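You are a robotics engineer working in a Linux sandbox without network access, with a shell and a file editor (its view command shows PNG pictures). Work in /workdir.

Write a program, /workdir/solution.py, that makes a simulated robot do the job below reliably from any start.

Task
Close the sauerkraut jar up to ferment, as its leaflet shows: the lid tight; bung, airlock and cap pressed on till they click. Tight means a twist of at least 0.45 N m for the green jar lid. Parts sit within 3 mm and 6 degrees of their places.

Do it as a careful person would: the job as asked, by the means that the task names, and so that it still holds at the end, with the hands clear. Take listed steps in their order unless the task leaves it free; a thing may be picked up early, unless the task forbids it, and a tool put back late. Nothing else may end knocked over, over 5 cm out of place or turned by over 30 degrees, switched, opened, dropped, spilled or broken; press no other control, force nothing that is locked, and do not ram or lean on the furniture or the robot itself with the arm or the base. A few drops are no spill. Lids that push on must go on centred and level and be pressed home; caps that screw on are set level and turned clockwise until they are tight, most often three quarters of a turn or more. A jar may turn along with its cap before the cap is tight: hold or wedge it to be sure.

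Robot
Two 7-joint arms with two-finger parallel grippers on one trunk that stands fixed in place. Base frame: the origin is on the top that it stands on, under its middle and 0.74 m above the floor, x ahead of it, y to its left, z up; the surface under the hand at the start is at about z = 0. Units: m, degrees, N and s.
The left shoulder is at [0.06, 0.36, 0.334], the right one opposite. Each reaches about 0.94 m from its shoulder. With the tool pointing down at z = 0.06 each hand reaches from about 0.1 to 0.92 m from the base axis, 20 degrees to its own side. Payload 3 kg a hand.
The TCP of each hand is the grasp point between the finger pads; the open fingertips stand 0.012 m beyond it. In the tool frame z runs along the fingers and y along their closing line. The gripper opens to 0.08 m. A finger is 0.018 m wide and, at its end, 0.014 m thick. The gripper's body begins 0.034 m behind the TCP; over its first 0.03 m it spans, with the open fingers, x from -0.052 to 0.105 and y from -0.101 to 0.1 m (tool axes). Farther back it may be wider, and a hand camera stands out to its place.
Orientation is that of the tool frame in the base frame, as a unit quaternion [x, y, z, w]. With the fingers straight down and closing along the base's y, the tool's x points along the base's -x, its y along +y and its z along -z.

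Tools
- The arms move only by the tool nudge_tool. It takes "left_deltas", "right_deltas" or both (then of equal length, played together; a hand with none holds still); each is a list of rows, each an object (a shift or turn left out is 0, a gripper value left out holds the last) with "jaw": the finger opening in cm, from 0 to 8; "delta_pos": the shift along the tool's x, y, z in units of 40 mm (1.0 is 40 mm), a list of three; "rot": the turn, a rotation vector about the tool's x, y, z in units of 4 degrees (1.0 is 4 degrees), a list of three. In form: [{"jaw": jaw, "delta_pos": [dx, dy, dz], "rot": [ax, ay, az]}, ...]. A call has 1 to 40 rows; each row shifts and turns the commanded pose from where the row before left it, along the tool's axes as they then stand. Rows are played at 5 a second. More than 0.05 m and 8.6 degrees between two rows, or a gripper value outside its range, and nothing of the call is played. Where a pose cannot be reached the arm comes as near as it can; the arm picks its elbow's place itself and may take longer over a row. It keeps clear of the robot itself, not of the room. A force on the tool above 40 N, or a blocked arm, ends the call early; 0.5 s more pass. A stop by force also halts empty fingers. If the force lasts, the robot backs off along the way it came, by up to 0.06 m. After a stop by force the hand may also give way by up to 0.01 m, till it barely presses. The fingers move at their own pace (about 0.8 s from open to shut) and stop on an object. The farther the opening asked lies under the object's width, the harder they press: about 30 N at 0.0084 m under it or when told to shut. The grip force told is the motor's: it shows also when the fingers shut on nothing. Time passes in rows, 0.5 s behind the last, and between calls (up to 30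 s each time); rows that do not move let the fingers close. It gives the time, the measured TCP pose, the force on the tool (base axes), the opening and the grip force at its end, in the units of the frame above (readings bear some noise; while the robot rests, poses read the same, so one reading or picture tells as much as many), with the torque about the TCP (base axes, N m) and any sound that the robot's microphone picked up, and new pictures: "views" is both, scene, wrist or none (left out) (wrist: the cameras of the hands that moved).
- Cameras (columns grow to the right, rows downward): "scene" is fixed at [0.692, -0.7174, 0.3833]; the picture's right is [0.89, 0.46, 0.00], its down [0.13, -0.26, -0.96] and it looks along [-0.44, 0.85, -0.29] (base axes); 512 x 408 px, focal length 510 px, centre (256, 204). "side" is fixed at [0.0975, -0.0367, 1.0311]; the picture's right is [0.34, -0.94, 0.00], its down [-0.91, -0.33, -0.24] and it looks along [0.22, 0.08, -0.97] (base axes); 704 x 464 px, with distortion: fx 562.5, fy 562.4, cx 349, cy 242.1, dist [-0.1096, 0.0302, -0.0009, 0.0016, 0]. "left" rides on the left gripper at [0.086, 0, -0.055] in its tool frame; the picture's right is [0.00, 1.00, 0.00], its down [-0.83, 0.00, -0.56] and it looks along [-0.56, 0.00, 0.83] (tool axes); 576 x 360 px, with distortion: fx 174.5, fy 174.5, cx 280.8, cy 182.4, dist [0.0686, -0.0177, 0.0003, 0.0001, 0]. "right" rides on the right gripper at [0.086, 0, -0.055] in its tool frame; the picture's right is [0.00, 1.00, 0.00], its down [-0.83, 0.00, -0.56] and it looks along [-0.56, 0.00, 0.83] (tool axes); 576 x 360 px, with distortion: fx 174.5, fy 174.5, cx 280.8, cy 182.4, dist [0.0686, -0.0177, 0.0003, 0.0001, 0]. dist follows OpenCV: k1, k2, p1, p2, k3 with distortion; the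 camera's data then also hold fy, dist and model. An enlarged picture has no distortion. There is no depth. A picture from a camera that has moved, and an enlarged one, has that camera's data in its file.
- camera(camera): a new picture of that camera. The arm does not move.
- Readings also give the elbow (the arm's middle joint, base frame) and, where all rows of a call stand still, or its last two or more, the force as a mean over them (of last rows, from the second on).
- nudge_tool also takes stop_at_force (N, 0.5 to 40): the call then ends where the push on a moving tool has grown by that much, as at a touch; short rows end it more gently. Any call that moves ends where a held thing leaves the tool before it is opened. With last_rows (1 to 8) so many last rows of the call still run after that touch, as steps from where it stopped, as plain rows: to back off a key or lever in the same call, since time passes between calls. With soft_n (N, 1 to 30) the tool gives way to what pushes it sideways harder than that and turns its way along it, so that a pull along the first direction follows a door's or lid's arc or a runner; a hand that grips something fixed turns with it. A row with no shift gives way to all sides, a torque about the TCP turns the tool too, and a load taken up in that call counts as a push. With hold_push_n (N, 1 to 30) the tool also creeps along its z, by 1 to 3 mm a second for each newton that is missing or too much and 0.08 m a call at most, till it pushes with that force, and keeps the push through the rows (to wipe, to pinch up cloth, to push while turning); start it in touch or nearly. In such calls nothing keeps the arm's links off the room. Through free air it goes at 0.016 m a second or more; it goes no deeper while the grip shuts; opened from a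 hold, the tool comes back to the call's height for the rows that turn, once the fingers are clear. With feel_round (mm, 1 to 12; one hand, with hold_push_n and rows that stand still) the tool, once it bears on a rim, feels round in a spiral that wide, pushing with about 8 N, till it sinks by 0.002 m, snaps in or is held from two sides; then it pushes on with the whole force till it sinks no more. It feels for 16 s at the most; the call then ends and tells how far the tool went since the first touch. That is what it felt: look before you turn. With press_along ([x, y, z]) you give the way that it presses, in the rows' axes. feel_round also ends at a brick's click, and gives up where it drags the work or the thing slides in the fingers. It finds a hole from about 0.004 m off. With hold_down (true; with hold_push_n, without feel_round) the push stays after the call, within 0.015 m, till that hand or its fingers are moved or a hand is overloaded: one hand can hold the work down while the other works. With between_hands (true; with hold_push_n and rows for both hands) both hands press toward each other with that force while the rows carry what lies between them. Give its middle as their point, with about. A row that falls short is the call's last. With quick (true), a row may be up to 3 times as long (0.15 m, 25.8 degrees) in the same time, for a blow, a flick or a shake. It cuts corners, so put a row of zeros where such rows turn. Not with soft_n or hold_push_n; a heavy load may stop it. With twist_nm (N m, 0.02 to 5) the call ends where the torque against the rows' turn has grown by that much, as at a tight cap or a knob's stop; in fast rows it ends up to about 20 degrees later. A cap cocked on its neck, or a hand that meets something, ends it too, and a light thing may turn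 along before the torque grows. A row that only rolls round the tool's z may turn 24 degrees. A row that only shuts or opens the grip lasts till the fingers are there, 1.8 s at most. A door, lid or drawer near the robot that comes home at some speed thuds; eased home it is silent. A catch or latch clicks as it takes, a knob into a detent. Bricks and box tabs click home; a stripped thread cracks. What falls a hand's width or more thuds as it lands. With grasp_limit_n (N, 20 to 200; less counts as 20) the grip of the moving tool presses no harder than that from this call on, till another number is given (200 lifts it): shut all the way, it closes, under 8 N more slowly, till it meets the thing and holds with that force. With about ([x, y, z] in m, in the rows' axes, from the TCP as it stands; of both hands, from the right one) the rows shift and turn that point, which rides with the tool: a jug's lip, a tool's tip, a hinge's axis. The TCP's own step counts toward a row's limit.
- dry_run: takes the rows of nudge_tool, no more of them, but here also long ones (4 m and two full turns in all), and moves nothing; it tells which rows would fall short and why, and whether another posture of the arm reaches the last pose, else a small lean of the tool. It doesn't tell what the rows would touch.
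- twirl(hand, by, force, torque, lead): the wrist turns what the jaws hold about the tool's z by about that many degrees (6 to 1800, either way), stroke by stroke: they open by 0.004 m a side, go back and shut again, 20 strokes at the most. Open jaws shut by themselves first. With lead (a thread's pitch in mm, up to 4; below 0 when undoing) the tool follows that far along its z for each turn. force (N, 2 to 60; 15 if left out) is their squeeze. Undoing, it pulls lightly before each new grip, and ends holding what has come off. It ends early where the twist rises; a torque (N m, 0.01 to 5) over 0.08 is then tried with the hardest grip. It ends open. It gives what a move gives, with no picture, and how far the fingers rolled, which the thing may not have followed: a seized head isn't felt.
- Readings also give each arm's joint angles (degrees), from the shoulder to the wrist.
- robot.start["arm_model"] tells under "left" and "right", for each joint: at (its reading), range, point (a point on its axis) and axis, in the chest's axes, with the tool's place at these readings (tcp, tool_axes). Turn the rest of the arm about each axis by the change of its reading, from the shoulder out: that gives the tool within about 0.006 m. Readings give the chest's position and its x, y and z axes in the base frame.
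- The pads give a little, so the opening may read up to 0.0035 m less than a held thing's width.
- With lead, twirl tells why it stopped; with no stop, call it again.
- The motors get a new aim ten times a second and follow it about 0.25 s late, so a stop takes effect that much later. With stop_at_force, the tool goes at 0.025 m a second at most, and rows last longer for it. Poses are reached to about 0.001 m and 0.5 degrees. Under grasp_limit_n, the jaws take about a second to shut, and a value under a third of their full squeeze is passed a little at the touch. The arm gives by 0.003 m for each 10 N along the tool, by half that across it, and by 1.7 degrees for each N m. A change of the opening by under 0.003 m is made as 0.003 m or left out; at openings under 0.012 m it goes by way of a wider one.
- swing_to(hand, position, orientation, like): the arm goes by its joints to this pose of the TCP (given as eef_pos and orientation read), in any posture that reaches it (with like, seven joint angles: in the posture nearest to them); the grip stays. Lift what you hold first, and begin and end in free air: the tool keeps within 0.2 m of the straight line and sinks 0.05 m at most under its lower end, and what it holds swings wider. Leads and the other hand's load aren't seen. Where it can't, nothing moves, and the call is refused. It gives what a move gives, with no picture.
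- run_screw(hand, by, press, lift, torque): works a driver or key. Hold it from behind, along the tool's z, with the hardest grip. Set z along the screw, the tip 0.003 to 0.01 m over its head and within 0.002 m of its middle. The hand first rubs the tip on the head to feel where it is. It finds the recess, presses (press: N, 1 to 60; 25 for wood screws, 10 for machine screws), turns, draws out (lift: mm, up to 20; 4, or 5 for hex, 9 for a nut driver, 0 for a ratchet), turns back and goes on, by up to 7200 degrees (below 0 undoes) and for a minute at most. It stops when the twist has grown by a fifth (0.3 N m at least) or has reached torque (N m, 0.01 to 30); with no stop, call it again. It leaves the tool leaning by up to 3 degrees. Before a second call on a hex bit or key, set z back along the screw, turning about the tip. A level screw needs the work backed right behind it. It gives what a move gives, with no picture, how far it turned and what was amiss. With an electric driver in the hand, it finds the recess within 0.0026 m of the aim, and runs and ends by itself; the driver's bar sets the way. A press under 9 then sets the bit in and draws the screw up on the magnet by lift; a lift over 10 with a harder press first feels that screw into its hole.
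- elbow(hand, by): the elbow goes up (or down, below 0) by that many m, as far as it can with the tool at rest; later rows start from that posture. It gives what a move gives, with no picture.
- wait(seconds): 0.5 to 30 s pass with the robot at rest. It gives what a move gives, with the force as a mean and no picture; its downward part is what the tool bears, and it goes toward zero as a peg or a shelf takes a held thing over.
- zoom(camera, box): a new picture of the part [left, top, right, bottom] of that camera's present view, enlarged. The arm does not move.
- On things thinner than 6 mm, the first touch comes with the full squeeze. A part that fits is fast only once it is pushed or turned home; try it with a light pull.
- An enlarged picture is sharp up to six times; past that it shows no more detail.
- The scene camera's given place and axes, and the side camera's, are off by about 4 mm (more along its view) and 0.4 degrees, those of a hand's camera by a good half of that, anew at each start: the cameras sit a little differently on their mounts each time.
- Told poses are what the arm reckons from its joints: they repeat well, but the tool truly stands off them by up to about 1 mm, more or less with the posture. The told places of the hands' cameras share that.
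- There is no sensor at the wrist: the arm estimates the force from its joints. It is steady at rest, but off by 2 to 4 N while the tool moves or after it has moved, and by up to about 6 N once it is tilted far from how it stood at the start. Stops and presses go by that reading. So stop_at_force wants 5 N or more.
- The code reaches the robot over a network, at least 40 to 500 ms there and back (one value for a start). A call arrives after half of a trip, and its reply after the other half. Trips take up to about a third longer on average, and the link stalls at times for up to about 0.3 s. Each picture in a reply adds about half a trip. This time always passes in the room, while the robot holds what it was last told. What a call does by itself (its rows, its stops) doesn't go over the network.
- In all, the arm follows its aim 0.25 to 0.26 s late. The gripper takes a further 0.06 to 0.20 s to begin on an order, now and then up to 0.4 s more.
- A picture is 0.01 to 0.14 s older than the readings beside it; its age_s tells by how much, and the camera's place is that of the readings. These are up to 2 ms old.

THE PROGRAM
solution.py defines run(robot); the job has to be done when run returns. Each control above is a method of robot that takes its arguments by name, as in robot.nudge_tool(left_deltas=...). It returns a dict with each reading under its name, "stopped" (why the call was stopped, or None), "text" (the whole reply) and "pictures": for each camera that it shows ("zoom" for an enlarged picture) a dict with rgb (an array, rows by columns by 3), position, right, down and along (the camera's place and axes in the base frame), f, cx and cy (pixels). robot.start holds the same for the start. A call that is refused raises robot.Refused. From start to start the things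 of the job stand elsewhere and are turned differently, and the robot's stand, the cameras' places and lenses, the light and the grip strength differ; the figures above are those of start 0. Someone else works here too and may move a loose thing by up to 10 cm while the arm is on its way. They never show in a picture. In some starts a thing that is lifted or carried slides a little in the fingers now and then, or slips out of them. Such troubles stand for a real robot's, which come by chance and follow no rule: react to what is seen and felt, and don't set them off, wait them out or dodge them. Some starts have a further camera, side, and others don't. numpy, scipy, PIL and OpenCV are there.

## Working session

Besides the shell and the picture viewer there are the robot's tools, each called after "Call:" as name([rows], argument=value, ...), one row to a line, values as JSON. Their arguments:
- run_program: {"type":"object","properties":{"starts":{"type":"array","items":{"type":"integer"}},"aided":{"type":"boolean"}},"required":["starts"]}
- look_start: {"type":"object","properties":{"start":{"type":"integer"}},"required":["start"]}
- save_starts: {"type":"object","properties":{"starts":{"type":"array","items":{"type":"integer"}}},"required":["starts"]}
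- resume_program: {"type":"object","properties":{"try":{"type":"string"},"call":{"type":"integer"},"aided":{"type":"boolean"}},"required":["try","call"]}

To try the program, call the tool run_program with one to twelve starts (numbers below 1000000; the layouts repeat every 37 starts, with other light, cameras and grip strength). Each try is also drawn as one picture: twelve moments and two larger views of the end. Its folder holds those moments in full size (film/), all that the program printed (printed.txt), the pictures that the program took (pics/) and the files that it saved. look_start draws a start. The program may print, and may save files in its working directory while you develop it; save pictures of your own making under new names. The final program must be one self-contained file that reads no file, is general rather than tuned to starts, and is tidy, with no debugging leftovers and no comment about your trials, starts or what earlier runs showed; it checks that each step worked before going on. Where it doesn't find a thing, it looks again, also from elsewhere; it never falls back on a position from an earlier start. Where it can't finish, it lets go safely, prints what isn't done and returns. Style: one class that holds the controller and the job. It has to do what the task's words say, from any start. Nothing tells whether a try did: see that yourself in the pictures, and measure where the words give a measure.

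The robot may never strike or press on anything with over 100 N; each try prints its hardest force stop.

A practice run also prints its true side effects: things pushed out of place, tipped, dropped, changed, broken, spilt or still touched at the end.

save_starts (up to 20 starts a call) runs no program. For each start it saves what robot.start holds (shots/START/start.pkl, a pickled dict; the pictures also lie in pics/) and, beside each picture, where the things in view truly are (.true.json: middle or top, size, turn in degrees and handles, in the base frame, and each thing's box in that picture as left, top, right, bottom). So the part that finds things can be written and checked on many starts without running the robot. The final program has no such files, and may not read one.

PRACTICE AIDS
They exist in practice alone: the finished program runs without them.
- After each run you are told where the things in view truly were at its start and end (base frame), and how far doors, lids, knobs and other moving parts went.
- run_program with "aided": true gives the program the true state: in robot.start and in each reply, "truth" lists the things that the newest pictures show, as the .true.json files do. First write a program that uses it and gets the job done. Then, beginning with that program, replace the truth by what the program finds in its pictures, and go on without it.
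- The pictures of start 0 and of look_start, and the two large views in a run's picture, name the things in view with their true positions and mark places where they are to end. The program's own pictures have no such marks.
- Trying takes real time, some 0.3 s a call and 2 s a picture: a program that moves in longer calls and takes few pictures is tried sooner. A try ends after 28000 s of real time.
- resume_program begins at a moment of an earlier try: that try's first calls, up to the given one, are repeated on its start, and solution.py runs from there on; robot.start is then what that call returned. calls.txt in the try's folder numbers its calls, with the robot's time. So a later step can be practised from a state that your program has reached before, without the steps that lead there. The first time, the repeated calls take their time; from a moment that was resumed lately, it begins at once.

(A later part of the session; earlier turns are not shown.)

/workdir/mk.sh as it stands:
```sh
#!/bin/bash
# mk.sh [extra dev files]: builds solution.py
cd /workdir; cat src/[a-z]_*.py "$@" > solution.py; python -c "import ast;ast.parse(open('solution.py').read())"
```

```bash
cd /workdir && for s in $(seq 184 195); do echo "== $s: $(cat runs/105_start$s/printed.txt | head -5)"; done; cat dev/log.py; ls dev; cat lg sm; cat mkres.py
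```

```text
== 184: 
== 185: 
== 186: 
== 187: 
== 188: 
== 189: 
== 190: 
== 191: 
== 192: 
== 193: 
== 194: 
== 195: 


# ---------------- development wrapper ----------------
import pickle,time,sys,traceback
NAMES={'jar':'sauerkraut jar','guard':'cabbage guard','weight':'stoneware weight','seal':'jar seal','lid':'green jar lid','bung':'rubber bung','body':'airlock body','bell':'airlock bell','cap':'airlock cap','large board':'jar parts board','small board':'airlock board','leaflet':'fermenting jar leaflet'}
np.set_printoptions(precision=1,suppress=True,linewidth=200)
class Proxy:
    def __init__(p,robot): p.r=robot; p.n=0; p.start=robot.start; p.Refused=robot.Refused; p.truth={}; p.off=np.zeros(2); p.note(robot.start)
    def note(p,r):
        for t in r.get('truth') or []:
            o=p.truth.get(t['name']); p.truth[t['name']]=t
            if o and np.linalg.norm(np.subtract(o['centre'],t['centre']))>0.004 and 's' in p.__dict__:
                k=[k for k in NAMES if NAMES[k]==t['name']][0]
                if not (p.s.load and p.s.load.name==k) and not (k in STEPS and o['centre'][2]>0.1): p.s.log('!! MOVED',k,o['centre'],o['tilt'],'->',t['centre'],t['tilt'])
        if 's' in p.__dict__ and 'guard' in p.s.stack and r.get('truth') and NAMES['guard'] in p.truth:
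            o=np.round(np.subtract(p.truth[NAMES['guard']]['centre'],p.truth[NAMES['jar']]['centre'])[:2]*1000)
            if np.abs(o-p.off).max()>1.5: p.off=o; p.s.log('!! GUARD',o)
    def __getattr__(p,k):
        def f(**a):
            try: r=getattr(p.r,k)(**a)
            except p.Refused as e: p.s.log('   refused',k,a.get('hand'),np.array(a.get('like',0)),str(e)[:130]); raise
            p.n+=1; p.note(r); return r
        return f
STATE=('hand','thread_left','clicked','camera','wood','poses','stack','load','unseen_height')
class Dev(Fermenter):
    def __init__(s,robot):
        Fermenter.__init__(s,Proxy(robot)); s.nv=0; s.troubles=[]; s.g=open('swings.txt','w'); s.robot.s=s; s.f=open('log.txt','w')
    def log(s,*a): print('[%d %.0f]'%(s.robot.n,s.reading['clock']),*a,file=s.f,flush=True)
    def mark(s,t): s.log('*',t)
    def state(s): return pickle.loads(pickle.dumps({k:getattr(s,k) for k in STATE}))
    def snap(s,tag):
        pickle.dump(dict(s.state(),reading={k:v for k,v in s.reading.items() if k!='pictures'},lens={h:{k:v for k,v in s.lens[h].items()} for h in HANDS}),open('s%03d_%s.pkl'%(s.robot.n,tag),'wb'))
    def call(s,control,**a):
        r=Fermenter.call(s,control,**a)
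        if control=='swing_to': print(s.robot.n,a['hand'],np.array(a['like']),s.joints(a['hand']),file=s.g,flush=True)
        h=a.get('hand') or ('left' if 'left_deltas' in a else 'right')
        extra=[l[:260] for l in r['text'].split('\n') if l.strip() and not l.startswith(('clock','stops so far','head pan','left_','right_','chest','left joints','right joints','stopped'))]
        if r['stopped'] or extra or 'hold_push_n' in a: s.log('  ',control,h,{k:v for k,v in a.items() if 'deltas' not in k and k not in('position','orientation','like')},(r['stopped'] or '')[:70],extra,'F',s.force(h),'T',r[h+'_torque'],'at',s.tool(h)[:3,3]*1000,*((s.opening(h),r[h+'_grip_force']) if 'left the' in (r['stopped'] or '') else ()))
        return r
    def view(s,hand,shot):
        v=Fermenter.view(s,hand,shot); v.n=s.nv
        v.d=dict(shot,hand=hand,tool=s.tool(hand),opening=s.opening(hand),joints={h:s.joints(h) for h in HANDS},truth=dict(s.robot.truth),state=s.state())
        pickle.dump(v.d,open('v%03d.pkl'%s.nv,'wb')); s.nv+=1
        return v
    def best_fit(s,view,name,guesses,slack):
        t0=time.process_time(); r=p,sup,fill=Fermenter.best_fit(s,view,name,guesses,slack); ok=sup>(sys._getframe(1).f_locals['enough'] or 0.72-fill/5)
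        by=sys._getframe(2).f_code.co_name
        view.d.update(name=name,guesses=guesses,slack=slack,result=p if ok else None,by=by); pickle.dump(view.d,open('v%03d.pkl'%view.n,'wb'))
        c=carry(p,SHAPES[name].middle[None]*(0.5/0.65 if name=='body' else 1))[0]; t=s.robot.truth.get(NAMES.get(name))
        if SHAPES[name].table is None: c=p[:3,3]; t=t and dict(t,centre=[*t['centre'][:2],0])
        s.log('v%d'%view.n,by,name,'OK' if ok else 'NO','sup %.2f fill %.2f'%(sup,fill),'at',c*1000,'tilt %.1f'%angle_between(p[:3,2],Z),*(('err',(c-t['centre'])*1000,t['tilt']) if t else ()),'%.1fs'%(time.process_time()-t0))
        return r
    def take(s,name,grip,tries):
        s.snap('take_'+name); s.log('take',name,grip.hand,'tcp',grip.pose[:3,3]*1000,'tilt %d'%round(np.degrees(np.arctan2(-grip.pose[2,0],-grip.pose[2,2]))),'open',grip.opening,grip.joints)
        Fermenter.take(s,name,grip,tries); s.log('held',s.opening(grip.hand),s.reading[grip.hand+'_grip_force'])
    def set_jaws(s,hand,o,*a):
        Fermenter.set_jaws(s,hand,o,*a)
        if o==0: s.log('  shut',s.opening(hand),s.reading[hand+'_grip_force'])
    def check_load(s):
        old=s.load.pose; Fermenter.check_load(s); m=SHAPES[s.load.name].middle[None]
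        s.log('  in hand moved',(carry(s.load.pose,m)-carry(old,m))[0]*1000,turn_of(swivel(old[:3,2],s.load.pose[:3,2])))
    def let_go(s):
        s.log('* let go',np.array(s.off_seat(s.load.name))*[1000,1000,1]); Fermenter.let_go(s)
    def seen_on_seat(s,hand,name):
        r=Fermenter.seen_on_seat(s,hand,name); s.log('* off seat',name,r,np.array(s.off_seat(name))*[1000,1000,1]); return r
    def centre(s,hand,name):
        s.log('* centre',name,*s.bell(name)); n=s.robot.n; Fermenter.centre(s,hand,name)
        if n!=s.robot.n: s.log('* centred',name,*s.bell(name))
    def bell(s,k):
        T=s.robot.truth; h=SHAPES[k].height; o=(carry(s.poses[k],Z[None]*h)[0]-s.seat(k,h)[:3,3])*1000
        return (o,'true',np.subtract(T[NAMES[k]]['centre'],T[NAMES['body' if k=='bell' else 'jar']]['centre'])[:2]*1000,T[NAMES[k]]['tilt']) if T else (o,)
    def roll(s,hand,d,lead=0):
        r=Fermenter.roll(s,hand,d,lead)
        if lead: s.twist(hand)
        return r
    def run_down(s,hand,push):
        s.tw=[]; Fermenter.run_down(s,hand,push); s.log('* run down',round(s.thread_left),' '.join(s.tw),s.yaws())
    def idle_twist(s,hand):
        s.tw=[]; s.idle=Fermenter.idle_twist(s,hand); s.log('* TWIST idle %.2f'%s.idle,[t.split('/')[0] for t in s.tw],s.joints(hand)); s.tw=[]; return s.idle
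    def screw_on(s,hand):
        Fermenter.screw_on(s,hand)
    def bear_on(s,hand,n):
        Fermenter.bear_on(s,hand,n)
        if sys._getframe(1).f_code.co_name=='press': k=s.stack[-1]; s.log('* press',s.force(hand),'%.1f'%(1000*(s.tool(hand)[2,3]-0.012-SHAPES[k].height-s.seat(k)[2,3])))
    def twist(s,hand):
        t=Fermenter.twist(s,hand); s.tw.append('%d/%d/%d'%(round(t*100),s.force(hand)[2],np.hypot(*s.force(hand)[:2]))); return t
    def yaws(s):
        if not s.robot.truth: return ''
        s.robot.camera(camera='scene'); T=s.robot.truth; return 'jar %d rel %d'%(T[NAMES['jar']]['yaw'],(T[NAMES['jar']]['yaw']-T[NAMES['lid']]['yaw'])%360)
    def bear_on_lid(s,hand,push):
        s.log('* bear on lid',round(s.thread_left),s.yaws()); z=s.poses['lid'][2,3]+LID_TOUCH; Fermenter.bear_on_lid(s,hand,push); s.log('* borne %.1f'%(1000*(s.tool(hand)[2,3]-z)),s.force(hand))
    def twist_tight(s,hand,push):
        s.tw=[]; r=Fermenter.twist_tight(s,hand,push); s.log('* TWIST',r,len(s.tw),' '.join(s.tw[-18:]),'z %.1f'%(s.tool(hand)[2,3]*1000),s.yaws()); return r
    def peek(s,hand):
        tool=s.tool(hand); top=s.poses['lid'][:3,3]+0.037*Z
        s.glide(hand,shift(top+0.075*Z-s.eye(hand)[:3,3]+0.03*Z)@tool); s.glide(hand,shift(top+0.075*Z-s.eye(hand)[:3,3])@s.tool(hand),0.008)
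        v=s.picture(hand,top-0.02*Z,0.014); g=s.poses['jar']@shift(Z*.08)
        lid,sup0=fit_edges(v,lambda p:s.edges(v,'lid',p),s.poses['lid'],Z*.03,np.array([.002,.002,.001,.2,.2,.2]),(14,7,3)); old=s.poses['lid']; s.poses['lid']=lid
        p,sup=max((fit_edges(v,lambda p:s.edges(v,'guard',p),shift(o)@g,Z*.033,np.array([.004,.004,.0005,.2,.2,.2]),(14,7,3)) for o in np.transpose(grid([-.002,0,.002],[-.002,0,.002],[0]))),key=lambda r:r[1].mean())
        s.poses['lid']=old; T=s.robot.truth
        s.log('* PEEK v%d'%v.n,(carry(p,Z[None]*.033)[0]-carry(lid,Z[None]*.03)[0])[:2]*1000,'%.2f %.2f'%(sup.mean(),sup0.mean()),T and np.subtract(T[NAMES['guard']]['centre'],T[NAMES['jar']]['centre'])[:2]*1000)
        s.lift(hand,0.03); s.glide(hand,tool)
    def lay_anew(s,name):
        s.log('* LAY ANEW',name); Fermenter.lay_anew(s,name)
    def drag(s,name):
        s.log('* LAY drag',name); Fermenter.drag(s,name)
    def add(s,name):
        s.snap('add_'+name); s.log('=== add',name)
        try: Fermenter.add(s,name)
        except Exception as e:
            s.log('* TROUBLE',repr(e)[:200],'' if isinstance(e,s.Trouble) else traceback.format_exc()[-600:]); s.troubles.append(str(e)[:60]); raise
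        final(s,[k for k in ('guard','weight',name) if k in s.stack],False)
def run(robot):
    s=Dev(robot)
    try: MAIN(s)
    except Exception as e:
        s.log(traceback.format_exc()[-500:]); s.snap('fail'); print('FAILED',repr(e))
    final(s); print(s.troubles)
def final(s,names=STEPS,pic=True):
    if not s.robot.truth: return
    if pic: s.robot.camera(camera='scene')
    T=s.robot.truth; j=np.array(T[NAMES['jar']]['centre'])
    s.log('FINAL' if pic else 'now',' '.join('%s %s t%d'%(k,np.int32(np.round((T[NAMES[k]]['centre']-j*[1,1,0])*1000)),T[NAMES[k]]['tilt']) for k in dict.fromkeys(names) if NAMES[k] in T))
def MAIN(s): s.run()
_r.py
_res.py
collect.py
e1.py
e2.py
e3.py
e4.py
e5.py
e6.py
e7.py
e8.py
exp.py
exp2.py
exp3.py
kin0.py
lib0.py
log.py
push.py
two.py
x1.txt
x2.txt
x3.txt
x4.txt
x5.py
#!/bin/bash
# lg [run prefix] : prints a log compactly
d=$(ls -d /workdir/runs/${1:-}* | tail -1); [ -d /workdir/runs/$1 ] && d=/workdir/runs/$1; echo $d; grep -v ' search ' $d/log.txt | sed 's/nudge_tool//; s/.press_along[^]]*]//; s/ hand): the force on the tool changed.*mu[ch ]* / F /; s/(left\|(right//; s/ \[\] / /' | cut -c1-${2:-250}
#!/bin/bash
# sm RUN : short summary of each start of a run
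for d in /workdir/runs/$1_*; do echo "## $(basename $d)"; grep -E "TROUBLE|refused|MOVED|PEEK|TWIST|FINAL|LAY|centred|passed its limit|left the|Error|run down False" $d/log.txt | sed 's/nudge_tool//' | cut -c1-${2:-210}; done
# mkres.py SNAPGLOB 'body of MAIN' : builds a resume program
import sys,glob,pickle,base64,zlib,os,numpy as np
f=glob.glob(sys.argv[1])[0]; d=pickle.load(open(f,'rb')); d.pop('reading')
d['lens']={h:d['lens'][h] for h in ('left','right')}
for h in d['lens']: d['lens'][h]['rgb']=d['lens'][h]['rgb'].shape
n=int(os.path.basename(f)[1:4])
open('dev/_res.py','w').write('''import base64,zlib
BLOB=%r
def run(robot):
    robot.start.setdefault('pictures',{})
    s=Dev(robot); s.__dict__.update(pickle.loads(zlib.decompress(base64.b64decode(BLOB))))
    for h in s.lens: s.lens[h]['rgb']=np.zeros(s.lens[h]['rgb'],np.uint8)
    s.robot.n=%d; s.settled=False
    try: MAIN(s)
    except Exception as e:
        s.log(traceback.format_exc()[-500:]); s.snap('fail'); print('FAILED',repr(e))
    final(s)
def MAIN(s):
'''%(base64.b64encode(zlib.compress(pickle.dumps(d))),n)+''.join('    '+l+'\n' for l in sys.argv[2].split('\n')))
os.system('./mk.sh dev/log.py dev/_res.py'); print('resume',f.split('/')[1],n)
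```

View /workdir/runs/105_start195/film.png

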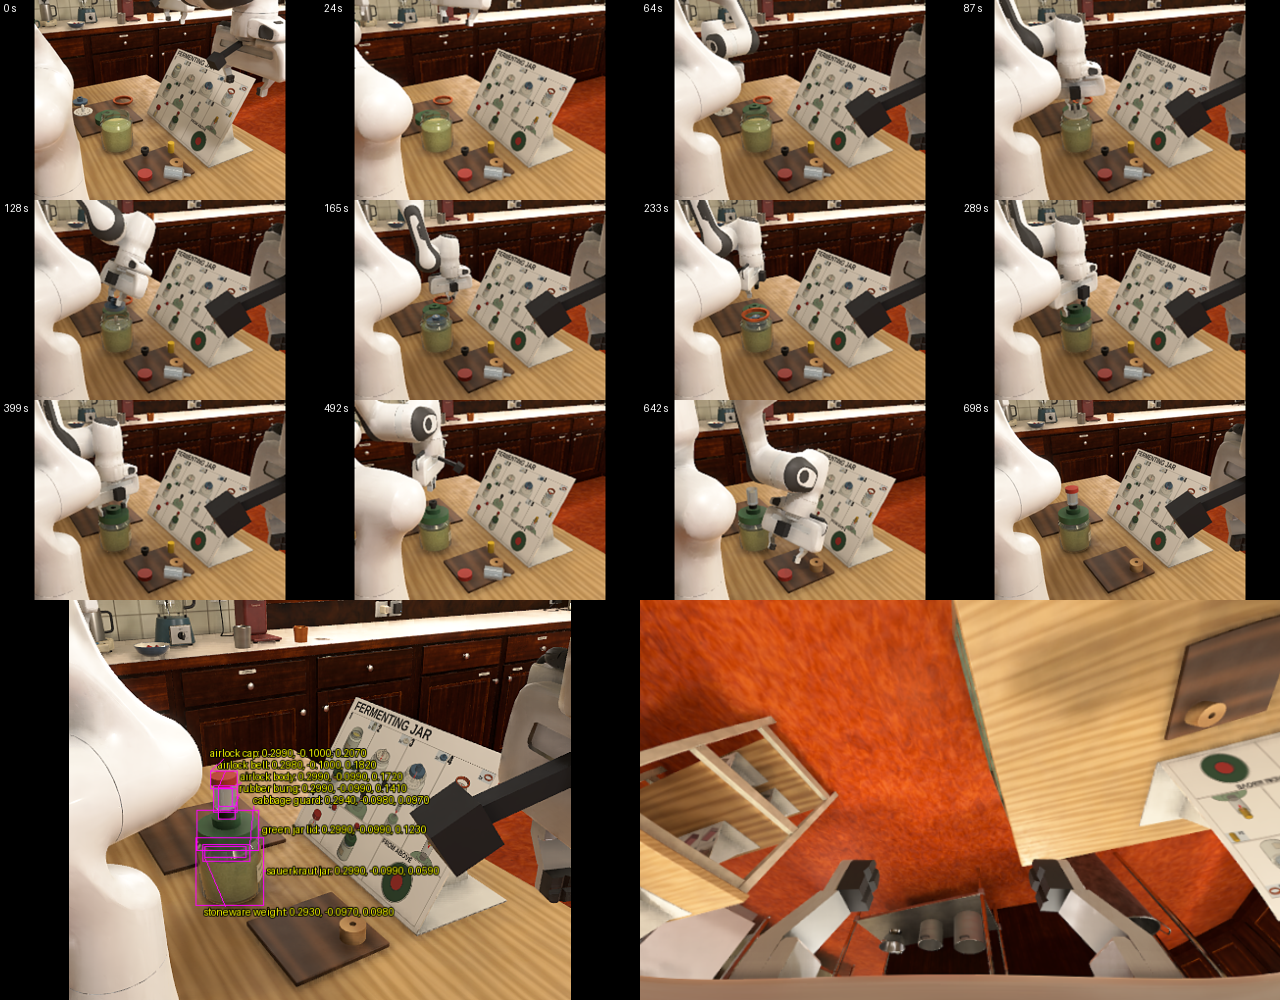

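```bash
cd /workdir && ./mk.sh dev/log.py && sed -n 175,260p runs/105_start195/calls.txt | tr '\n' ';' | cut -c1-2500
```

```text
175 275.6 s nudge_tool;176 277.3 s nudge_tool;177 278.6 s nudge_tool;178 279.9 s nudge_tool;179 281.2 s nudge_tool;180 282.4 s nudge_tool;181 283.9 s nudge_tool;182 285.1 s nudge_tool;183 286.5 s nudge_tool;184 287.8 s nudge_tool;185 289.3 s nudge_tool;186 290.5 s nudge_tool;187 292.0 s nudge_tool;188 293.2 s nudge_tool;189 294.7 s nudge_tool;190 295.9 s nudge_tool;191 297.4 s nudge_tool;192 298.7 s nudge_tool;193 300.1 s nudge_tool;194 301.4 s nudge_tool;195 302.8 s nudge_tool;196 304.0 s nudge_tool;197 305.5 s nudge_tool;198 306.7 s nudge_tool;199 307.9 s nudge_tool;200 309.2 s nudge_tool;201 310.5 s nudge_tool;202 311.7 s nudge_tool;203 313.1 s nudge_tool;204 314.5 s nudge_tool;205 316.1 s nudge_tool;206 317.1 s nudge_tool;207 318.5 s wait;208 318.8 s zoom;209 319.4 s zoom;210 321.7 s swing_to;211 323.6 s swing_to;212 325.9 s swing_to;213 328.2 s swing_to;214 330.7 s swing_to;215 333.0 s swing_to;216 334.2 s nudge_tool;217 335.7 s nudge_tool;218 337.7 s nudge_tool;219 339.2 s nudge_tool;220 340.6 s nudge_tool;221 341.8 s nudge_tool;222 343.1 s nudge_tool;223 344.4 s nudge_tool;224 345.9 s nudge_tool;225 347.1 s nudge_tool;226 348.5 s nudge_tool;227 349.7 s nudge_tool;228 351.1 s nudge_tool;229 352.4 s nudge_tool;230 354.2 s nudge_tool;231 355.5 s nudge_tool;232 356.9 s nudge_tool;233 358.2 s nudge_tool;234 359.6 s nudge_tool;235 360.8 s nudge_tool;236 362.1 s nudge_tool;237 363.4 s nudge_tool;238 364.8 s nudge_tool;239 366.2 s nudge_tool;240 367.4 s nudge_tool;241 368.5 s nudge_tool;242 369.9 s wait;243 370.3 s zoom;244 371.1 s zoom;245 373.5 s swing_to;246 375.7 s swing_to;247 376.9 s nudge_tool;248 378.4 s nudge_tool;249 379.5 s nudge_tool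;250 380.5 s nudge_tool;251 381.5 s nudge_tool;252 382.6 s nudge_tool;253 383.6 s nudge_tool;254 384.6 s nudge_tool;255 385.6 s nudge_tool;256 386.6 s nudge_tool;257 388.6 s nudge_tool;258 390.1 s nudge_tool;259 391.5 s nudge_tool;260 392.8 s nudge_tool;
```

Call:
run_program(starts=[195,10,47], aided=true)

```text
start 195: the program ran to its end; ended at 713 s after 467 calls; force stops 0; side effects: none; picture: runs/106_start195/film.png
truly, at the start (base frame, m): sauerkraut jar middle [0.302, -0.108, 0.059], turned 122.0 degrees; cabbage guard middle [0.274, 0.188, 0.027], turned -91.0 degrees; stoneware weight middle [0.296, 0.304, 0.015], turned 160.0 degrees; jar seal middle [0.462, 0.195, 0.015], turned 179.0 degrees; airlock bell middle [0.43, -0.249, 0.027], turned -164.0 degrees; green jar lid middle [0.335, 0.061, 0.028], turned -117.0 degrees; rubber bung middle [0.348, -0.221, 0.022], turned -123.0 degrees; airlock body middle [0.373, -0.368, 0.026], turned -130.0 degrees; airlock cap middle [0.297, -0.313, 0.016], turned 88.0 degrees; fermenting jar leaflet middle [0.59, -0.167, 0.133], turned -93.0 degrees; airlock board middle [0.355, -0.29, 0.017], turned -90.0 degrees
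truly, at the end (base frame, m): sauerkraut jar middle [0.302, -0.109, 0.059], turned 121.0 degrees; cabbage guard middle [0.302, -0.11, 0.097], turned 82.0 degrees; stoneware weight middle [0.301, -0.11, 0.098], turned 165.0 degrees; jar seal middle [0.302, -0.109, 0.117], turned 143.0 degrees; airlock bell middle [0.303, -0.109, 0.182], turned 180.0 degrees; green jar lid middle [0.302, -0.109, 0.123], turned 63.0 degrees; rubber bung middle [0.302, -0.109, 0.141], turned -122.0 degrees; airlock body middle [0.302, -0.109, 0.172], turned 47.0 degrees; airlock cap middle [0.302, -0.109, 0.207], turned 83.0 degrees
['the jar is not where it was']

start 10: the program ran to its end; ended at 574 s after 444 calls; force stops 0; side effects: none; picture: runs/106_start10/film.png
truly, at the start (base frame, m): sauerkraut jar middle [0.302, -0.108, 0.059], turned 122.0 degrees; cabbage guard middle [0.274, 0.188, 0.027], turned -91.0 degrees; stoneware weight middle [0.296, 0.304, 0.015], turned 160.0 degrees; jar seal middle [0.462, 0.195, 0.015], turned 179.0 degrees; airlock bell middle [0.43, -0.249, 0.027], turned -164.0 degrees; green jar lid middle [0.335, 0.061, 0.028], turned -117.0 degrees; rubber bung middle [0.348, -0.221, 0.022], turned -123.0 degrees; airlock body middle [0.373, -0.368, 0.026], turned -130.0 degrees; airlock cap middle [0.297, -0.313, 0.016], turned 88.0 degrees; airlock board middle [0.355, -0.29, 0.017], turned -90.0 degrees; fermenting jar leaflet middle [0.59, -0.167, 0.133], turned -93.0 degrees
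truly, at the end (base frame, m): sauerkraut jar middle [0.301, -0.109, 0.059], turned 121.0 degrees; cabbage guard middle [0.302, -0.109, 0.097], turned 96.0 degrees; stoneware weight middle [0.301, -0.109, 0.098], turned -58.0 degrees; jar seal middle [0.302, -0.109, 0.117], turned 110.0 degrees; airlock bell middle [0.302, -0.109, 0.182], turned -164.0 degrees; green jar lid middle [0.301, -0.109, 0.123], turned 41.0 degrees; rubber bung middle [0.301, -0.109, 0.141], turned -120.0 degrees; airlock body middle [0.301, -0.109, 0.172], turned -12.0 degrees; airlock cap middle [0.301, -0.109, 0.207], turned 72.0 degrees
[]

start 47: the program ran to its end; ended at 562 s after 446 calls; force stops 0; side effects: none; picture: runs/106_start47/film.png
truly, at the start (base frame, m): sauerkraut jar middle [0.302, -0.108, 0.059], turned 122.0 degrees; cabbage guard middle [0.274, 0.188, 0.027], turned -91.0 degrees; stoneware weight middle [0.296, 0.304, 0.015], turned 160.0 degrees; jar seal middle [0.462, 0.195, 0.015], turned 179.0 degrees; airlock bell middle [0.43, -0.249, 0.027], turned -164.0 degrees; green jar lid middle [0.335, 0.061, 0.028], turned -117.0 degrees; rubber bung middle [0.348, -0.221, 0.022], turned -123.0 degrees; airlock body middle [0.373, -0.368, 0.026], turned -130.0 degrees; airlock cap middle [0.297, -0.313, 0.016], turned 88.0 degrees; fermenting jar leaflet middle [0.59, -0.167, 0.133], turned -93.0 degrees; airlock board middle [0.355, -0.29, 0.017], turned -90.0 degrees; jar parts board middle [0.337, 0.125, 0.005], turned -91.0 degrees
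truly, at the end (base frame, m): sauerkraut jar middle [0.302, -0.108, 0.059], turned 122.0 degrees; cabbage guard middle [0.302, -0.108, 0.097], turned 80.0 degrees; stoneware weight middle [0.302, -0.109, 0.098], turned 165.0 degrees; jar seal middle [0.302, -0.109, 0.117], turned 153.0 degrees; airlock bell middle [0.302, -0.109, 0.182], turned -164.0 degrees; green jar lid middle [0.302, -0.108, 0.123], turned 42.0 degrees; rubber bung middle [0.302, -0.108, 0.141], turned -122.0 degrees; airlock body middle [0.302, -0.108, 0.172], turned -13.0 degrees; airlock cap middle [0.302, -0.108, 0.207], turned 81.0 degrees
['the lid has slipped out of the fingers']
```

```bash
cd /workdir && cat > dev/peek.py <<'E'
def run(robot):
    r=robot.start
    print({k:v for k,v in r.items() if k.startswith('left_') or k=='clock'})
    raise SystemExit
E
cp dev/peek.py solution.py; sed -n 150,176p runs/105_start195/calls.txt | tr '\n' ';'; echo; sed -n 260,300p runs/105_start195/calls.txt | tr '\n' ';'; ./lg 106_start195 260 | sed -n '/=== add lid/,/=== add bung/p'
```

```text
150 234.3 s zoom;151 235.9 s nudge_tool;152 238.6 s nudge_tool;153 241.2 s nudge_tool;154 243.1 s nudge_tool;155 244.9 s nudge_tool;156 247.3 s swing_to;157 248.5 s swing_to;158 249.8 s wait;159 250.2 s zoom;160 251.0 s zoom;161 254.1 s nudge_tool;162 255.1 s nudge_tool;163 257.6 s nudge_tool;164 259.4 s nudge_tool;165 261.0 s nudge_tool;166 262.3 s nudge_tool;167 263.3 s nudge_tool;168 264.6 s wait;169 264.9 s zoom;170 265.5 s zoom;171 268.4 s swing_to;172 270.8 s swing_to;173 272.1 s nudge_tool;174 273.6 s nudge_tool;175 275.6 s nudge_tool;176 277.3 s nudge_tool;
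260 392.8 s nudge_tool;261 394.0 s nudge_tool;262 395.2 s nudge_tool;263 396.4 s nudge_tool;264 397.6 s nudge_tool;265 398.9 s nudge_tool;266 400.2 s nudge_tool;267 401.4 s nudge_tool;268 402.7 s nudge_tool;269 404.0 s nudge_tool;270 405.2 s nudge_tool;271 406.4 s nudge_tool;272 407.7 s nudge_tool;273 409.0 s nudge_tool;274 410.2 s nudge_tool;275 411.5 s nudge_tool;276 412.7 s nudge_tool;277 414.0 s nudge_tool;278 415.2 s nudge_tool;279 416.5 s nudge_tool;280 417.7 s nudge_tool;281 418.9 s nudge_tool;282 420.1 s nudge_tool;283 421.4 s nudge_tool;284 422.6 s nudge_tool;285 423.9 s nudge_tool;286 425.1 s nudge_tool;287 426.4 s nudge_tool;288 427.6 s nudge_tool;289 428.8 s nudge_tool;290 430.1 s nudge_tool;291 431.5 s nudge_tool;292 433.0 s nudge_tool;293 434.3 s nudge_tool;294 435.3 s nudge_tool;295 436.7 s wait;296 437.1 s zoom;297 437.6 s zoom;298 439.8 s swing_to;299 442.3 s swing_to;300 444.2 s swing_to;[137 212] === add lid
[140 215] v40 inspect lid OK sup 0.91 fill 0.70 at [334.9  60.4  27.8] tilt 0.1 err [-0.1 -0.6 -0.2] 0 0.7s
[140 215] take lid left tcp [-0.  -0.  35.4] tilt 0 open 0.0592 [ 25.2   2.8  21.7 155.1  -3.   22.3 -62. ]
[143 219] v41 take lid OK sup 0.93 fill 0.66 at [334.7  60.4  27.8] tilt 0.1 err [-0.3 -0.6 -0.2] 0 0.1s
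[147 228]   shut 0.0471 43.0
[148 230] held 0.0471 43.0
[152 235] v42 check_load lid OK sup 0.89 fill 0.31 at [ 301.5 -108.   171.1] tilt 0.5 err [-0.5  0.   0.1] 1 0.3s
[152 235]   in hand moved [ 1.2 -0.2 -0. ] [-0.2 -0.3 -0. ]
[153 235] v43 check_host jar OK sup 0.83 fill -0.80 at [ 301.4 -108.6   59.5] tilt 0.1 err [-0.6 -0.6  0.5] 0 0.1s
[156 242] * let go [0.3 8.7 0.3]
[162 249] v44 check_host jar OK sup 0.86 fill -0.83 at [ 301.7 -109.5   59.8] tilt 0.3 err [-0.3 -0.5  0.8] 0 0.1s
[163 249] v45 seen_on_seat lid OK sup 0.91 fill 0.68 at [ 301.9 -109.3  131.5] tilt 0.2 err [-0.1 -0.3  0.5] 0 0.1s
[163 249] * off seat lid True [0.1 7.2 0.5]
[169 259] * bear on lid 540 jar 122 rel 232
[175 268] * borne 1.5 [-0.3  1.5 13.1]
[196 295] * run down 211 -7/11/1 -16/14/3 -12/12/1 -16/16/1 -6/16/2 -7/16/1 -8/15/2 -8/16/1 -25/13/1 -1/14/0 jar 122 rel 199
[205 306] v46 check_host jar OK sup 0.89 fill -0.84 at [ 301.8 -109.4   59.8] tilt 0.2 err [-0.2 -0.4  0.8] 0 0.1s
[206 306] v47 seen_on_seat lid OK sup 0.90 fill 0.77 at [ 301.8 -109.4  126.6] tilt 0.2 err [-0.2 -0.4 -0.4] 0 0.1s
[206 306] * off seat lid True [0.1 2.3 0.1]
[214 322] * bear on lid 211 jar 122 rel 199
[221 333] * borne 1.9 [-0.2  0.8 14.9]
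[234 349] * run down 0 0/14/0 -6/16/2 -2/16/1 -18/16/4 -13/16/3 -10/17/3 jar 122 rel 48
[242 358] v48 check_host jar OK sup 0.82 fill -0.87 at [ 302.3 -109.6   60.3] tilt 0.1 err [ 0.3 -0.6  1.3] 0 0.1s
[243 358] v49 seen_on_seat lid OK sup 0.91 fill 0.68 at [ 302.1 -109.6  123.8] tilt 0.2 err [ 0.1 -0.6 -0.2] 0 0.1s
[243 358] * off seat lid True [ 0.1 -1.   0.2]
[255 374] * TWIST idle -0.05 ['-3', '-12', '-4', '-1', '2', '3', '-7', '-21'] [ 35.1  13.   27.3 131.4  -9.8  37.5  -3.5]
[256 374] * bear on lid 0 jar 122 rel 48
[264 385] * borne 1.8 [ 0.4  2.9 23.9]
[273 396] * TWIST True 8 6/24/1 -8/23/3 -14/25/1 17/25/2 48/25/2 55/25/2 60/24/0 59/24/0 z 139.5 jar 122 rel 59
[283 408] v50 check_host jar OK sup 0.86 fill -0.84 at [ 301.7 -109.6   60.1] tilt 0.0 err [-0.3 -0.6  1.1] 0 0.1s
[284 408] v51 seen_on_seat lid OK sup 0.89 fill 0.70 at [ 301.8 -109.5  123.7] tilt 0.1 err [-0.2 -0.5  0.7] 0 0.1s
[284 408] * off seat lid True [ 0.1 -0.9  0.1]
[284 408] now guard [ 0 -1 97] t0 weight [-1 -1 98] t0 lid [  0   0 123] t0
[284 408] === add bung
```

Call:
resume_program(try="105_start195", call=207, aided=true)

```text
start 195: the program ran to its end; ended at 321 s after 0 calls; force stops 0; side effects: none; picture: runs/107_start195/film.png
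truly, at the start (base frame, m): sauerkraut jar middle [0.302, -0.108, 0.059], turned 122.0 degrees; cabbage guard middle [0.274, 0.188, 0.027], turned -91.0 degrees; stoneware weight middle [0.296, 0.304, 0.015], turned 160.0 degrees; jar seal middle [0.462, 0.195, 0.015], turned 179.0 degrees; airlock bell middle [0.43, -0.249, 0.027], turned -164.0 degrees; green jar lid middle [0.335, 0.061, 0.028], turned -117.0 degrees; rubber bung middle [0.348, -0.221, 0.022], turned -123.0 degrees; airlock body middle [0.373, -0.368, 0.026], turned -130.0 degrees; airlock cap middle [0.297, -0.313, 0.016], turned 88.0 degrees; fermenting jar leaflet middle [0.59, -0.167, 0.133], turned -93.0 degrees; airlock board middle [0.355, -0.29, 0.017], turned -90.0 degrees
truly, at the end (base frame, m): sauerkraut jar middle [0.302, -0.108, 0.059], turned 122.0 degrees; cabbage guard middle [0.302, -0.108, 0.097], turned 96.0 degrees; stoneware weight middle [0.303, -0.107, 0.098], turned 176.0 degrees; jar seal middle [0.302, -0.108, 0.117], turned 159.0 degrees; airlock bell middle [0.43, -0.249, 0.027], turned -164.0 degrees; green jar lid middle [0.302, -0.108, 0.126], turned -135.0 degrees; rubber bung middle [0.348, -0.221, 0.022], turned -123.0 degrees; airlock body middle [0.373, -0.368, 0.026], turned -130.0 degrees; airlock cap middle [0.297, -0.313, 0.016], turned 88.0 degrees; airlock board middle [0.355, -0.29, 0.017], turned -90.0 degrees; jar parts board middle [0.337, 0.125, 0.005], turned -91.0 degrees; fermenting jar leaflet middle [0.59, -0.167, 0.133], turned -93.0 degrees
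{'clock': 320.7, 'left_eef_pos': [0.3013, -0.1084, 0.2008], 'left_orientation': [-0.515, 0.857, -0.001, 0.0], 'left_ft_force': [-0.7, -0.5, 0.6], 'left_mean force': [-0.77, -0.49, 0.64], 'left_torque': [-0.04, 0.02, -0.11], 'left_opening': 0.0801, 'left_grip_force': 0.0, 'left_joint angles': [-16.2, 47.7, 84.9, 126.7, -55.9, 62.9, -198.0], 'left_elbow': [0.3121, 0.3479, 0.541]}
```

Call:
resume_program(try="105_start195", call=242, aided=true)

```text
start 195: the program ran to its end; ended at 372 s after 0 calls; force stops 0; side effects: none; picture: runs/108_start195/film.png
truly, at the start (base frame, m): sauerkraut jar middle [0.302, -0.108, 0.059], turned 122.0 degrees; cabbage guard middle [0.274, 0.188, 0.027], turned -91.0 degrees; stoneware weight middle [0.296, 0.304, 0.015], turned 160.0 degrees; jar seal middle [0.462, 0.195, 0.015], turned 179.0 degrees; airlock bell middle [0.43, -0.249, 0.027], turned -164.0 degrees; green jar lid middle [0.335, 0.061, 0.028], turned -117.0 degrees; rubber bung middle [0.348, -0.221, 0.022], turned -123.0 degrees; airlock body middle [0.373, -0.368, 0.026], turned -130.0 degrees; airlock cap middle [0.297, -0.313, 0.016], turned 88.0 degrees; fermenting jar leaflet middle [0.59, -0.167, 0.133], turned -93.0 degrees; airlock board middle [0.355, -0.29, 0.017], turned -90.0 degrees
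truly, at the end (base frame, m): sauerkraut jar middle [0.302, -0.108, 0.059], turned 122.0 degrees; cabbage guard middle [0.303, -0.108, 0.097], turned 96.0 degrees; stoneware weight middle [0.303, -0.108, 0.098], turned 176.0 degrees; airlock bell middle [0.43, -0.249, 0.027], turned -164.0 degrees; green jar lid middle [0.302, -0.108, 0.124], turned 29.0 degrees; rubber bung middle [0.348, -0.221, 0.022], turned -123.0 degrees; airlock body middle [0.373, -0.368, 0.026], turned -130.0 degrees; airlock cap middle [0.297, -0.313, 0.016], turned 88.0 degrees; airlock board middle [0.355, -0.29, 0.017], turned -90.0 degrees; jar parts board middle [0.337, 0.125, 0.005], turned -91.0 degrees; fermenting jar leaflet middle [0.59, -0.167, 0.133], turned -93.0 degrees
{'clock': 371.9, 'left_eef_pos': [0.3026, -0.1083, 0.1982], 'left_orientation': [0.991, 0.134, -0.001, 0.0], 'left_ft_force': [-1.0, -1.3, -1.5], 'left_mean force': [-0.92, -1.33, -1.47], 'left_torque': [0.01, 0.2, -0.09], 'left_opening': 0.0801, 'left_grip_force': 0.0, 'left_joint angles': [16.2, 10.7, 46.5, 130.7, -11.4, 42.5, -93.9], 'left_elbow': [0.1531, 0.2709, 0.634]}
```

Call:
resume_program(try="105_start195", call=265, aided=true)

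```text
start 195: the program ran to its end; ended at 401 s after 0 calls; force stops 0; side effects: kraut lid is still touched; picture: runs/109_start195/film.png
truly, at the start (base frame, m): sauerkraut jar middle [0.302, -0.108, 0.059], turned 122.0 degrees; cabbage guard middle [0.274, 0.188, 0.027], turned -91.0 degrees; stoneware weight middle [0.296, 0.304, 0.015], turned 160.0 degrees; jar seal middle [0.462, 0.195, 0.015], turned 179.0 degrees; airlock bell middle [0.43, -0.249, 0.027], turned -164.0 degrees; green jar lid middle [0.335, 0.061, 0.028], turned -117.0 degrees; rubber bung middle [0.348, -0.221, 0.022], turned -123.0 degrees; airlock body middle [0.373, -0.368, 0.026], turned -130.0 degrees; airlock cap middle [0.297, -0.313, 0.016], turned 88.0 degrees; fermenting jar leaflet middle [0.59, -0.167, 0.133], turned -93.0 degrees; airlock board middle [0.355, -0.29, 0.017], turned -90.0 degrees
truly, at the end (base frame, m): sauerkraut jar middle [0.302, -0.108, 0.059], turned 122.0 degrees; cabbage guard middle [0.303, -0.108, 0.097], turned 96.0 degrees; stoneware weight middle [0.303, -0.108, 0.098], turned 176.0 degrees; airlock bell middle [0.43, -0.249, 0.027], turned -164.0 degrees; green jar lid middle [0.302, -0.108, 0.124], turned 25.0 degrees; rubber bung middle [0.348, -0.221, 0.022], turned -123.0 degrees; airlock body middle [0.373, -0.368, 0.026], turned -130.0 degrees; airlock cap middle [0.297, -0.313, 0.016], turned 88.0 degrees; airlock board middle [0.355, -0.29, 0.017], turned -90.0 degrees; jar parts board middle [0.337, 0.125, 0.005], turned -91.0 degrees; fermenting jar leaflet middle [0.59, -0.167, 0.133], turned -93.0 degrees
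{'clock': 400.9, 'left_eef_pos': [0.2991, -0.0991, 0.1395], 'left_orientation': [0.625, 0.781, -0.003, 0.003], 'left_ft_force': [2.9, -1.6, 23.2], 'left_torque': [0.05, 0.37, -0.02], 'left_opening': 0.0719, 'left_grip_force': 0.0, 'left_joint angles': [26.9, 15.7, 34.5, 134.0, -15.9, 33.5, -3.6], 'left_elbow': [0.174, 0.2502, 0.62]}
```

Call:
resume_program(try="105_start195", call=276, aided=true)

```text
start 195: the program ran to its end; ended at 415 s after 0 calls; force stops 0; side effects: kraut lid is still touched; picture: runs/110_start195/film.png
truly, at the start (base frame, m): sauerkraut jar middle [0.302, -0.108, 0.059], turned 122.0 degrees; cabbage guard middle [0.274, 0.188, 0.027], turned -91.0 degrees; stoneware weight middle [0.296, 0.304, 0.015], turned 160.0 degrees; jar seal middle [0.462, 0.195, 0.015], turned 179.0 degrees; airlock bell middle [0.43, -0.249, 0.027], turned -164.0 degrees; green jar lid middle [0.335, 0.061, 0.028], turned -117.0 degrees; rubber bung middle [0.348, -0.221, 0.022], turned -123.0 degrees; airlock body middle [0.373, -0.368, 0.026], turned -130.0 degrees; airlock cap middle [0.297, -0.313, 0.016], turned 88.0 degrees; fermenting jar leaflet middle [0.59, -0.167, 0.133], turned -93.0 degrees; airlock board middle [0.355, -0.29, 0.017], turned -90.0 degrees
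truly, at the end (base frame, m): sauerkraut jar middle [0.298, -0.108, 0.059], turned 112.0 degrees; cabbage guard middle [0.298, -0.108, 0.097], turned 85.0 degrees; stoneware weight middle [0.299, -0.108, 0.098], turned 165.0 degrees; airlock bell middle [0.43, -0.249, 0.027], turned -164.0 degrees; green jar lid middle [0.298, -0.108, 0.123], turned 7.0 degrees; rubber bung middle [0.348, -0.221, 0.022], turned -123.0 degrees; airlock body middle [0.373, -0.368, 0.026], turned -130.0 degrees; airlock cap middle [0.297, -0.313, 0.016], turned 88.0 degrees; airlock board middle [0.355, -0.29, 0.017], turned -90.0 degrees; jar parts board middle [0.337, 0.125, 0.005], turned -91.0 degrees; fermenting jar leaflet middle [0.59, -0.167, 0.133], turned -93.0 degrees
{'clock': 414.7, 'left_eef_pos': [0.2975, -0.1, 0.1394], 'left_orientation': [0.757, 0.653, -0.003, 0.003], 'left_ft_force': [-2.3, -2.5, 24.9], 'left_torque': [0.12, 0.37, 0.6], 'left_opening': 0.0719, 'left_grip_force': 0.0, 'left_joint angles': [23.3, 16.6, 38.1, 133.8, -17.9, 33.9, -23.1], 'left_elbow': [0.18, 0.2532, 0.618]}
```

Call:
resume_program(try="105_start195", call=286, aided=true)

```text
start 195: the program ran to its end; ended at 427 s after 0 calls; force stops 0; side effects: kraut lid is still touched; picture: runs/111_start195/film.png
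truly, at the start (base frame, m): sauerkraut jar middle [0.302, -0.108, 0.059], turned 122.0 degrees; cabbage guard middle [0.274, 0.188, 0.027], turned -91.0 degrees; stoneware weight middle [0.296, 0.304, 0.015], turned 160.0 degrees; jar seal middle [0.462, 0.195, 0.015], turned 179.0 degrees; airlock bell middle [0.43, -0.249, 0.027], turned -164.0 degrees; green jar lid middle [0.335, 0.061, 0.028], turned -117.0 degrees; rubber bung middle [0.348, -0.221, 0.022], turned -123.0 degrees; airlock body middle [0.373, -0.368, 0.026], turned -130.0 degrees; airlock cap middle [0.297, -0.313, 0.016], turned 88.0 degrees; fermenting jar leaflet middle [0.59, -0.167, 0.133], turned -93.0 degrees; airlock board middle [0.355, -0.29, 0.017], turned -90.0 degrees
truly, at the end (base frame, m): sauerkraut jar middle [0.297, -0.105, 0.059], turned 100.0 degrees; cabbage guard middle [0.298, -0.105, 0.097], turned 73.0 degrees; stoneware weight middle [0.298, -0.105, 0.098], turned 153.0 degrees; airlock bell middle [0.43, -0.249, 0.027], turned -164.0 degrees; green jar lid middle [0.297, -0.105, 0.123], turned -6.0 degrees; rubber bung middle [0.348, -0.221, 0.022], turned -123.0 degrees; airlock body middle [0.373, -0.368, 0.026], turned -130.0 degrees; airlock cap middle [0.297, -0.313, 0.016], turned 88.0 degrees; airlock board middle [0.355, -0.29, 0.017], turned -90.0 degrees; jar parts board middle [0.337, 0.125, 0.005], turned -91.0 degrees; fermenting jar leaflet middle [0.59, -0.167, 0.133], turned -93.0 degrees
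{'clock': 427.1, 'left_eef_pos': [0.2976, -0.0986, 0.1393], 'left_orientation': [0.835, 0.55, -0.001, 0.001], 'left_ft_force': [-1.7, 1.1, 25.8], 'left_torque': [-0.03, 0.28, 0.6], 'left_opening': 0.0721, 'left_grip_force': 0.3, 'left_joint angles': [20.7, 17.1, 40.7, 133.7, -19.5, 34.5, -36.9], 'left_elbow': [0.184, 0.2562, 0.618]}
```

Call:
resume_program(try="105_start195", call=297, aided=true)

```text
start 195: the program ran to its end; ended at 440 s after 0 calls; force stops 0; side effects: none; picture: runs/112_start195/film.png
truly, at the start (base frame, m): sauerkraut jar middle [0.302, -0.108, 0.059], turned 122.0 degrees; cabbage guard middle [0.274, 0.188, 0.027], turned -91.0 degrees; stoneware weight middle [0.296, 0.304, 0.015], turned 160.0 degrees; jar seal middle [0.462, 0.195, 0.015], turned 179.0 degrees; airlock bell middle [0.43, -0.249, 0.027], turned -164.0 degrees; green jar lid middle [0.335, 0.061, 0.028], turned -117.0 degrees; rubber bung middle [0.348, -0.221, 0.022], turned -123.0 degrees; airlock body middle [0.373, -0.368, 0.026], turned -130.0 degrees; airlock cap middle [0.297, -0.313, 0.016], turned 88.0 degrees; fermenting jar leaflet middle [0.59, -0.167, 0.133], turned -93.0 degrees; airlock board middle [0.355, -0.29, 0.017], turned -90.0 degrees
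truly, at the end (base frame, m): sauerkraut jar middle [0.297, -0.105, 0.059], turned 99.0 degrees; cabbage guard middle [0.297, -0.105, 0.097], turned 73.0 degrees; stoneware weight middle [0.298, -0.105, 0.098], turned 153.0 degrees; airlock bell middle [0.43, -0.249, 0.027], turned -164.0 degrees; green jar lid middle [0.297, -0.105, 0.123], turned -6.0 degrees; rubber bung middle [0.348, -0.221, 0.022], turned -123.0 degrees; airlock body middle [0.373, -0.368, 0.026], turned -130.0 degrees; airlock cap middle [0.297, -0.313, 0.016], turned 88.0 degrees; airlock board middle [0.355, -0.29, 0.017], turned -90.0 degrees; jar parts board middle [0.337, 0.125, 0.005], turned -91.0 degrees; fermenting jar leaflet middle [0.59, -0.167, 0.133], turned -93.0 degrees
{'clock': 439.6, 'left_eef_pos': [0.2982, -0.0988, 0.1981], 'left_orientation': [0.842, 0.54, 0.002, -0.002], 'left_ft_force': [-0.2, -0.3, -1.0], 'left_torque': [-0.06, 0.04, -0.05], 'left_opening': 0.0801, 'left_grip_force': 0.0, 'left_joint angles': [16.6, 8.6, 46.0, 132.7, -9.6, 41.9, -45.0], 'left_elbow': [0.1421, 0.2732, 0.6379]}
```

```bash
cd /workdir && sed -n 296,460p runs/105_start195/calls.txt | sed 's/nudge_tool/n/' | tr '\n' ';'
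```

```text
296 437.1 s zoom;297 437.6 s zoom;298 439.8 s swing_to;299 442.3 s swing_to;300 444.2 s swing_to;301 447.2 s swing_to;302 449.5 s swing_to;303 450.8 s wait;304 451.2 s zoom;305 456.9 s swing_to;306 458.2 s wait;307 458.5 s zoom;308 460.4 s n;309 463.1 s n;310 465.7 s n;311 467.9 s n;312 469.9 s n;313 471.4 s swing_to;314 472.7 s swing_to;315 474.0 s wait;316 474.4 s zoom;317 475.2 s zoom;318 478.1 s n;319 479.1 s n;320 481.4 s n;321 482.7 s n;322 485.1 s n;323 486.7 s n;324 487.7 s n;325 489.1 s wait;326 489.4 s zoom;327 490.0 s zoom;328 492.1 s n;329 494.6 s n;330 496.8 s n;331 498.0 s n;332 499.3 s n;333 500.5 s n;334 501.9 s n;335 503.1 s n;336 504.4 s n;337 505.6 s n;338 506.9 s n;339 508.1 s n;340 509.5 s n;341 510.9 s n;342 512.6 s n;343 515.0 s swing_to;344 516.4 s wait;345 516.7 s zoom;346 521.6 s swing_to;347 524.1 s swing_to;348 526.5 s swing_to;349 529.0 s swing_to;350 530.4 s wait;351 530.7 s zoom;352 532.4 s n;353 535.1 s n;354 537.7 s n;355 539.5 s n;356 541.4 s n;357 544.0 s swing_to;358 546.5 s swing_to;359 549.1 s swing_to;360 551.6 s swing_to;361 552.9 s wait;362 553.2 s zoom;363 553.9 s zoom;364 556.4 s n;365 557.4 s n;366 561.3 s n;367 562.5 s n;368 564.2 s n;369 565.6 s n;370 567.6 s swing_to;371 569.1 s swing_to;372 570.5 s wait;373 570.8 s zoom;374 571.3 s zoom;375 573.3 s n;376 575.6 s n;377 578.0 s n;378 579.3 s n;379 580.6 s n;380 581.8 s n;381 583.0 s n;382 584.4 s n;383 585.7 s n;384 587.2 s n;385 588.7 s n;386 590.3 s n;387 592.3 s swing_to;388 593.6 s wait;389 594.0 s zoom;390 598.7 s swing_to;391 600.1 s wait;392 600.4 s zoom;393 602.2 s n;394 604.8 s n;395 607.5 s n;396 609.8 s n;397 611.6 s n;398 613.3 s swing_to;399 614.6 s swing_to;400 615.9 s wait;401 616.2 s zoom;402 616.8 s zoom;403 619.3 s n;404 620.4 s n;405 624.4 s n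;406 625.6 s n;407 627.2 s n;408 628.6 s n;409 629.6 s n;410 631.0 s wait;411 631.3 s zoom;412 631.9 s zoom;413 634.1 s swing_to;414 636.0 s swing_to;415 637.4 s wait;416 637.6 s zoom;417 642.4 s swing_to;418 643.7 s wait;419 644.0 s zoom;420 645.7 s n;421 648.4 s n;422 651.1 s n;423 652.9 s n;424 654.7 s n;425 656.3 s swing_to;426 657.9 s swing_to;427 659.2 s wait;428 659.6 s zoom;429 660.3 s zoom;430 662.7 s n;431 663.7 s n;432 666.3 s n;433 668.0 s n;434 669.7 s n;435 671.1 s n;436 672.8 s swing_to;437 674.1 s wait;438 674.5 s zoom;439 675.1 s zoom;440 677.0 s n;441 679.4 s n;442 681.6 s n;443 682.9 s n;444 684.1 s n;445 685.4 s n;446 686.6 s n;447 687.9 s n;448 689.4 s n;449 690.9 s n;450 692.5 s n;451 695.1 s swing_to;452 697.8 s swing_to;
```

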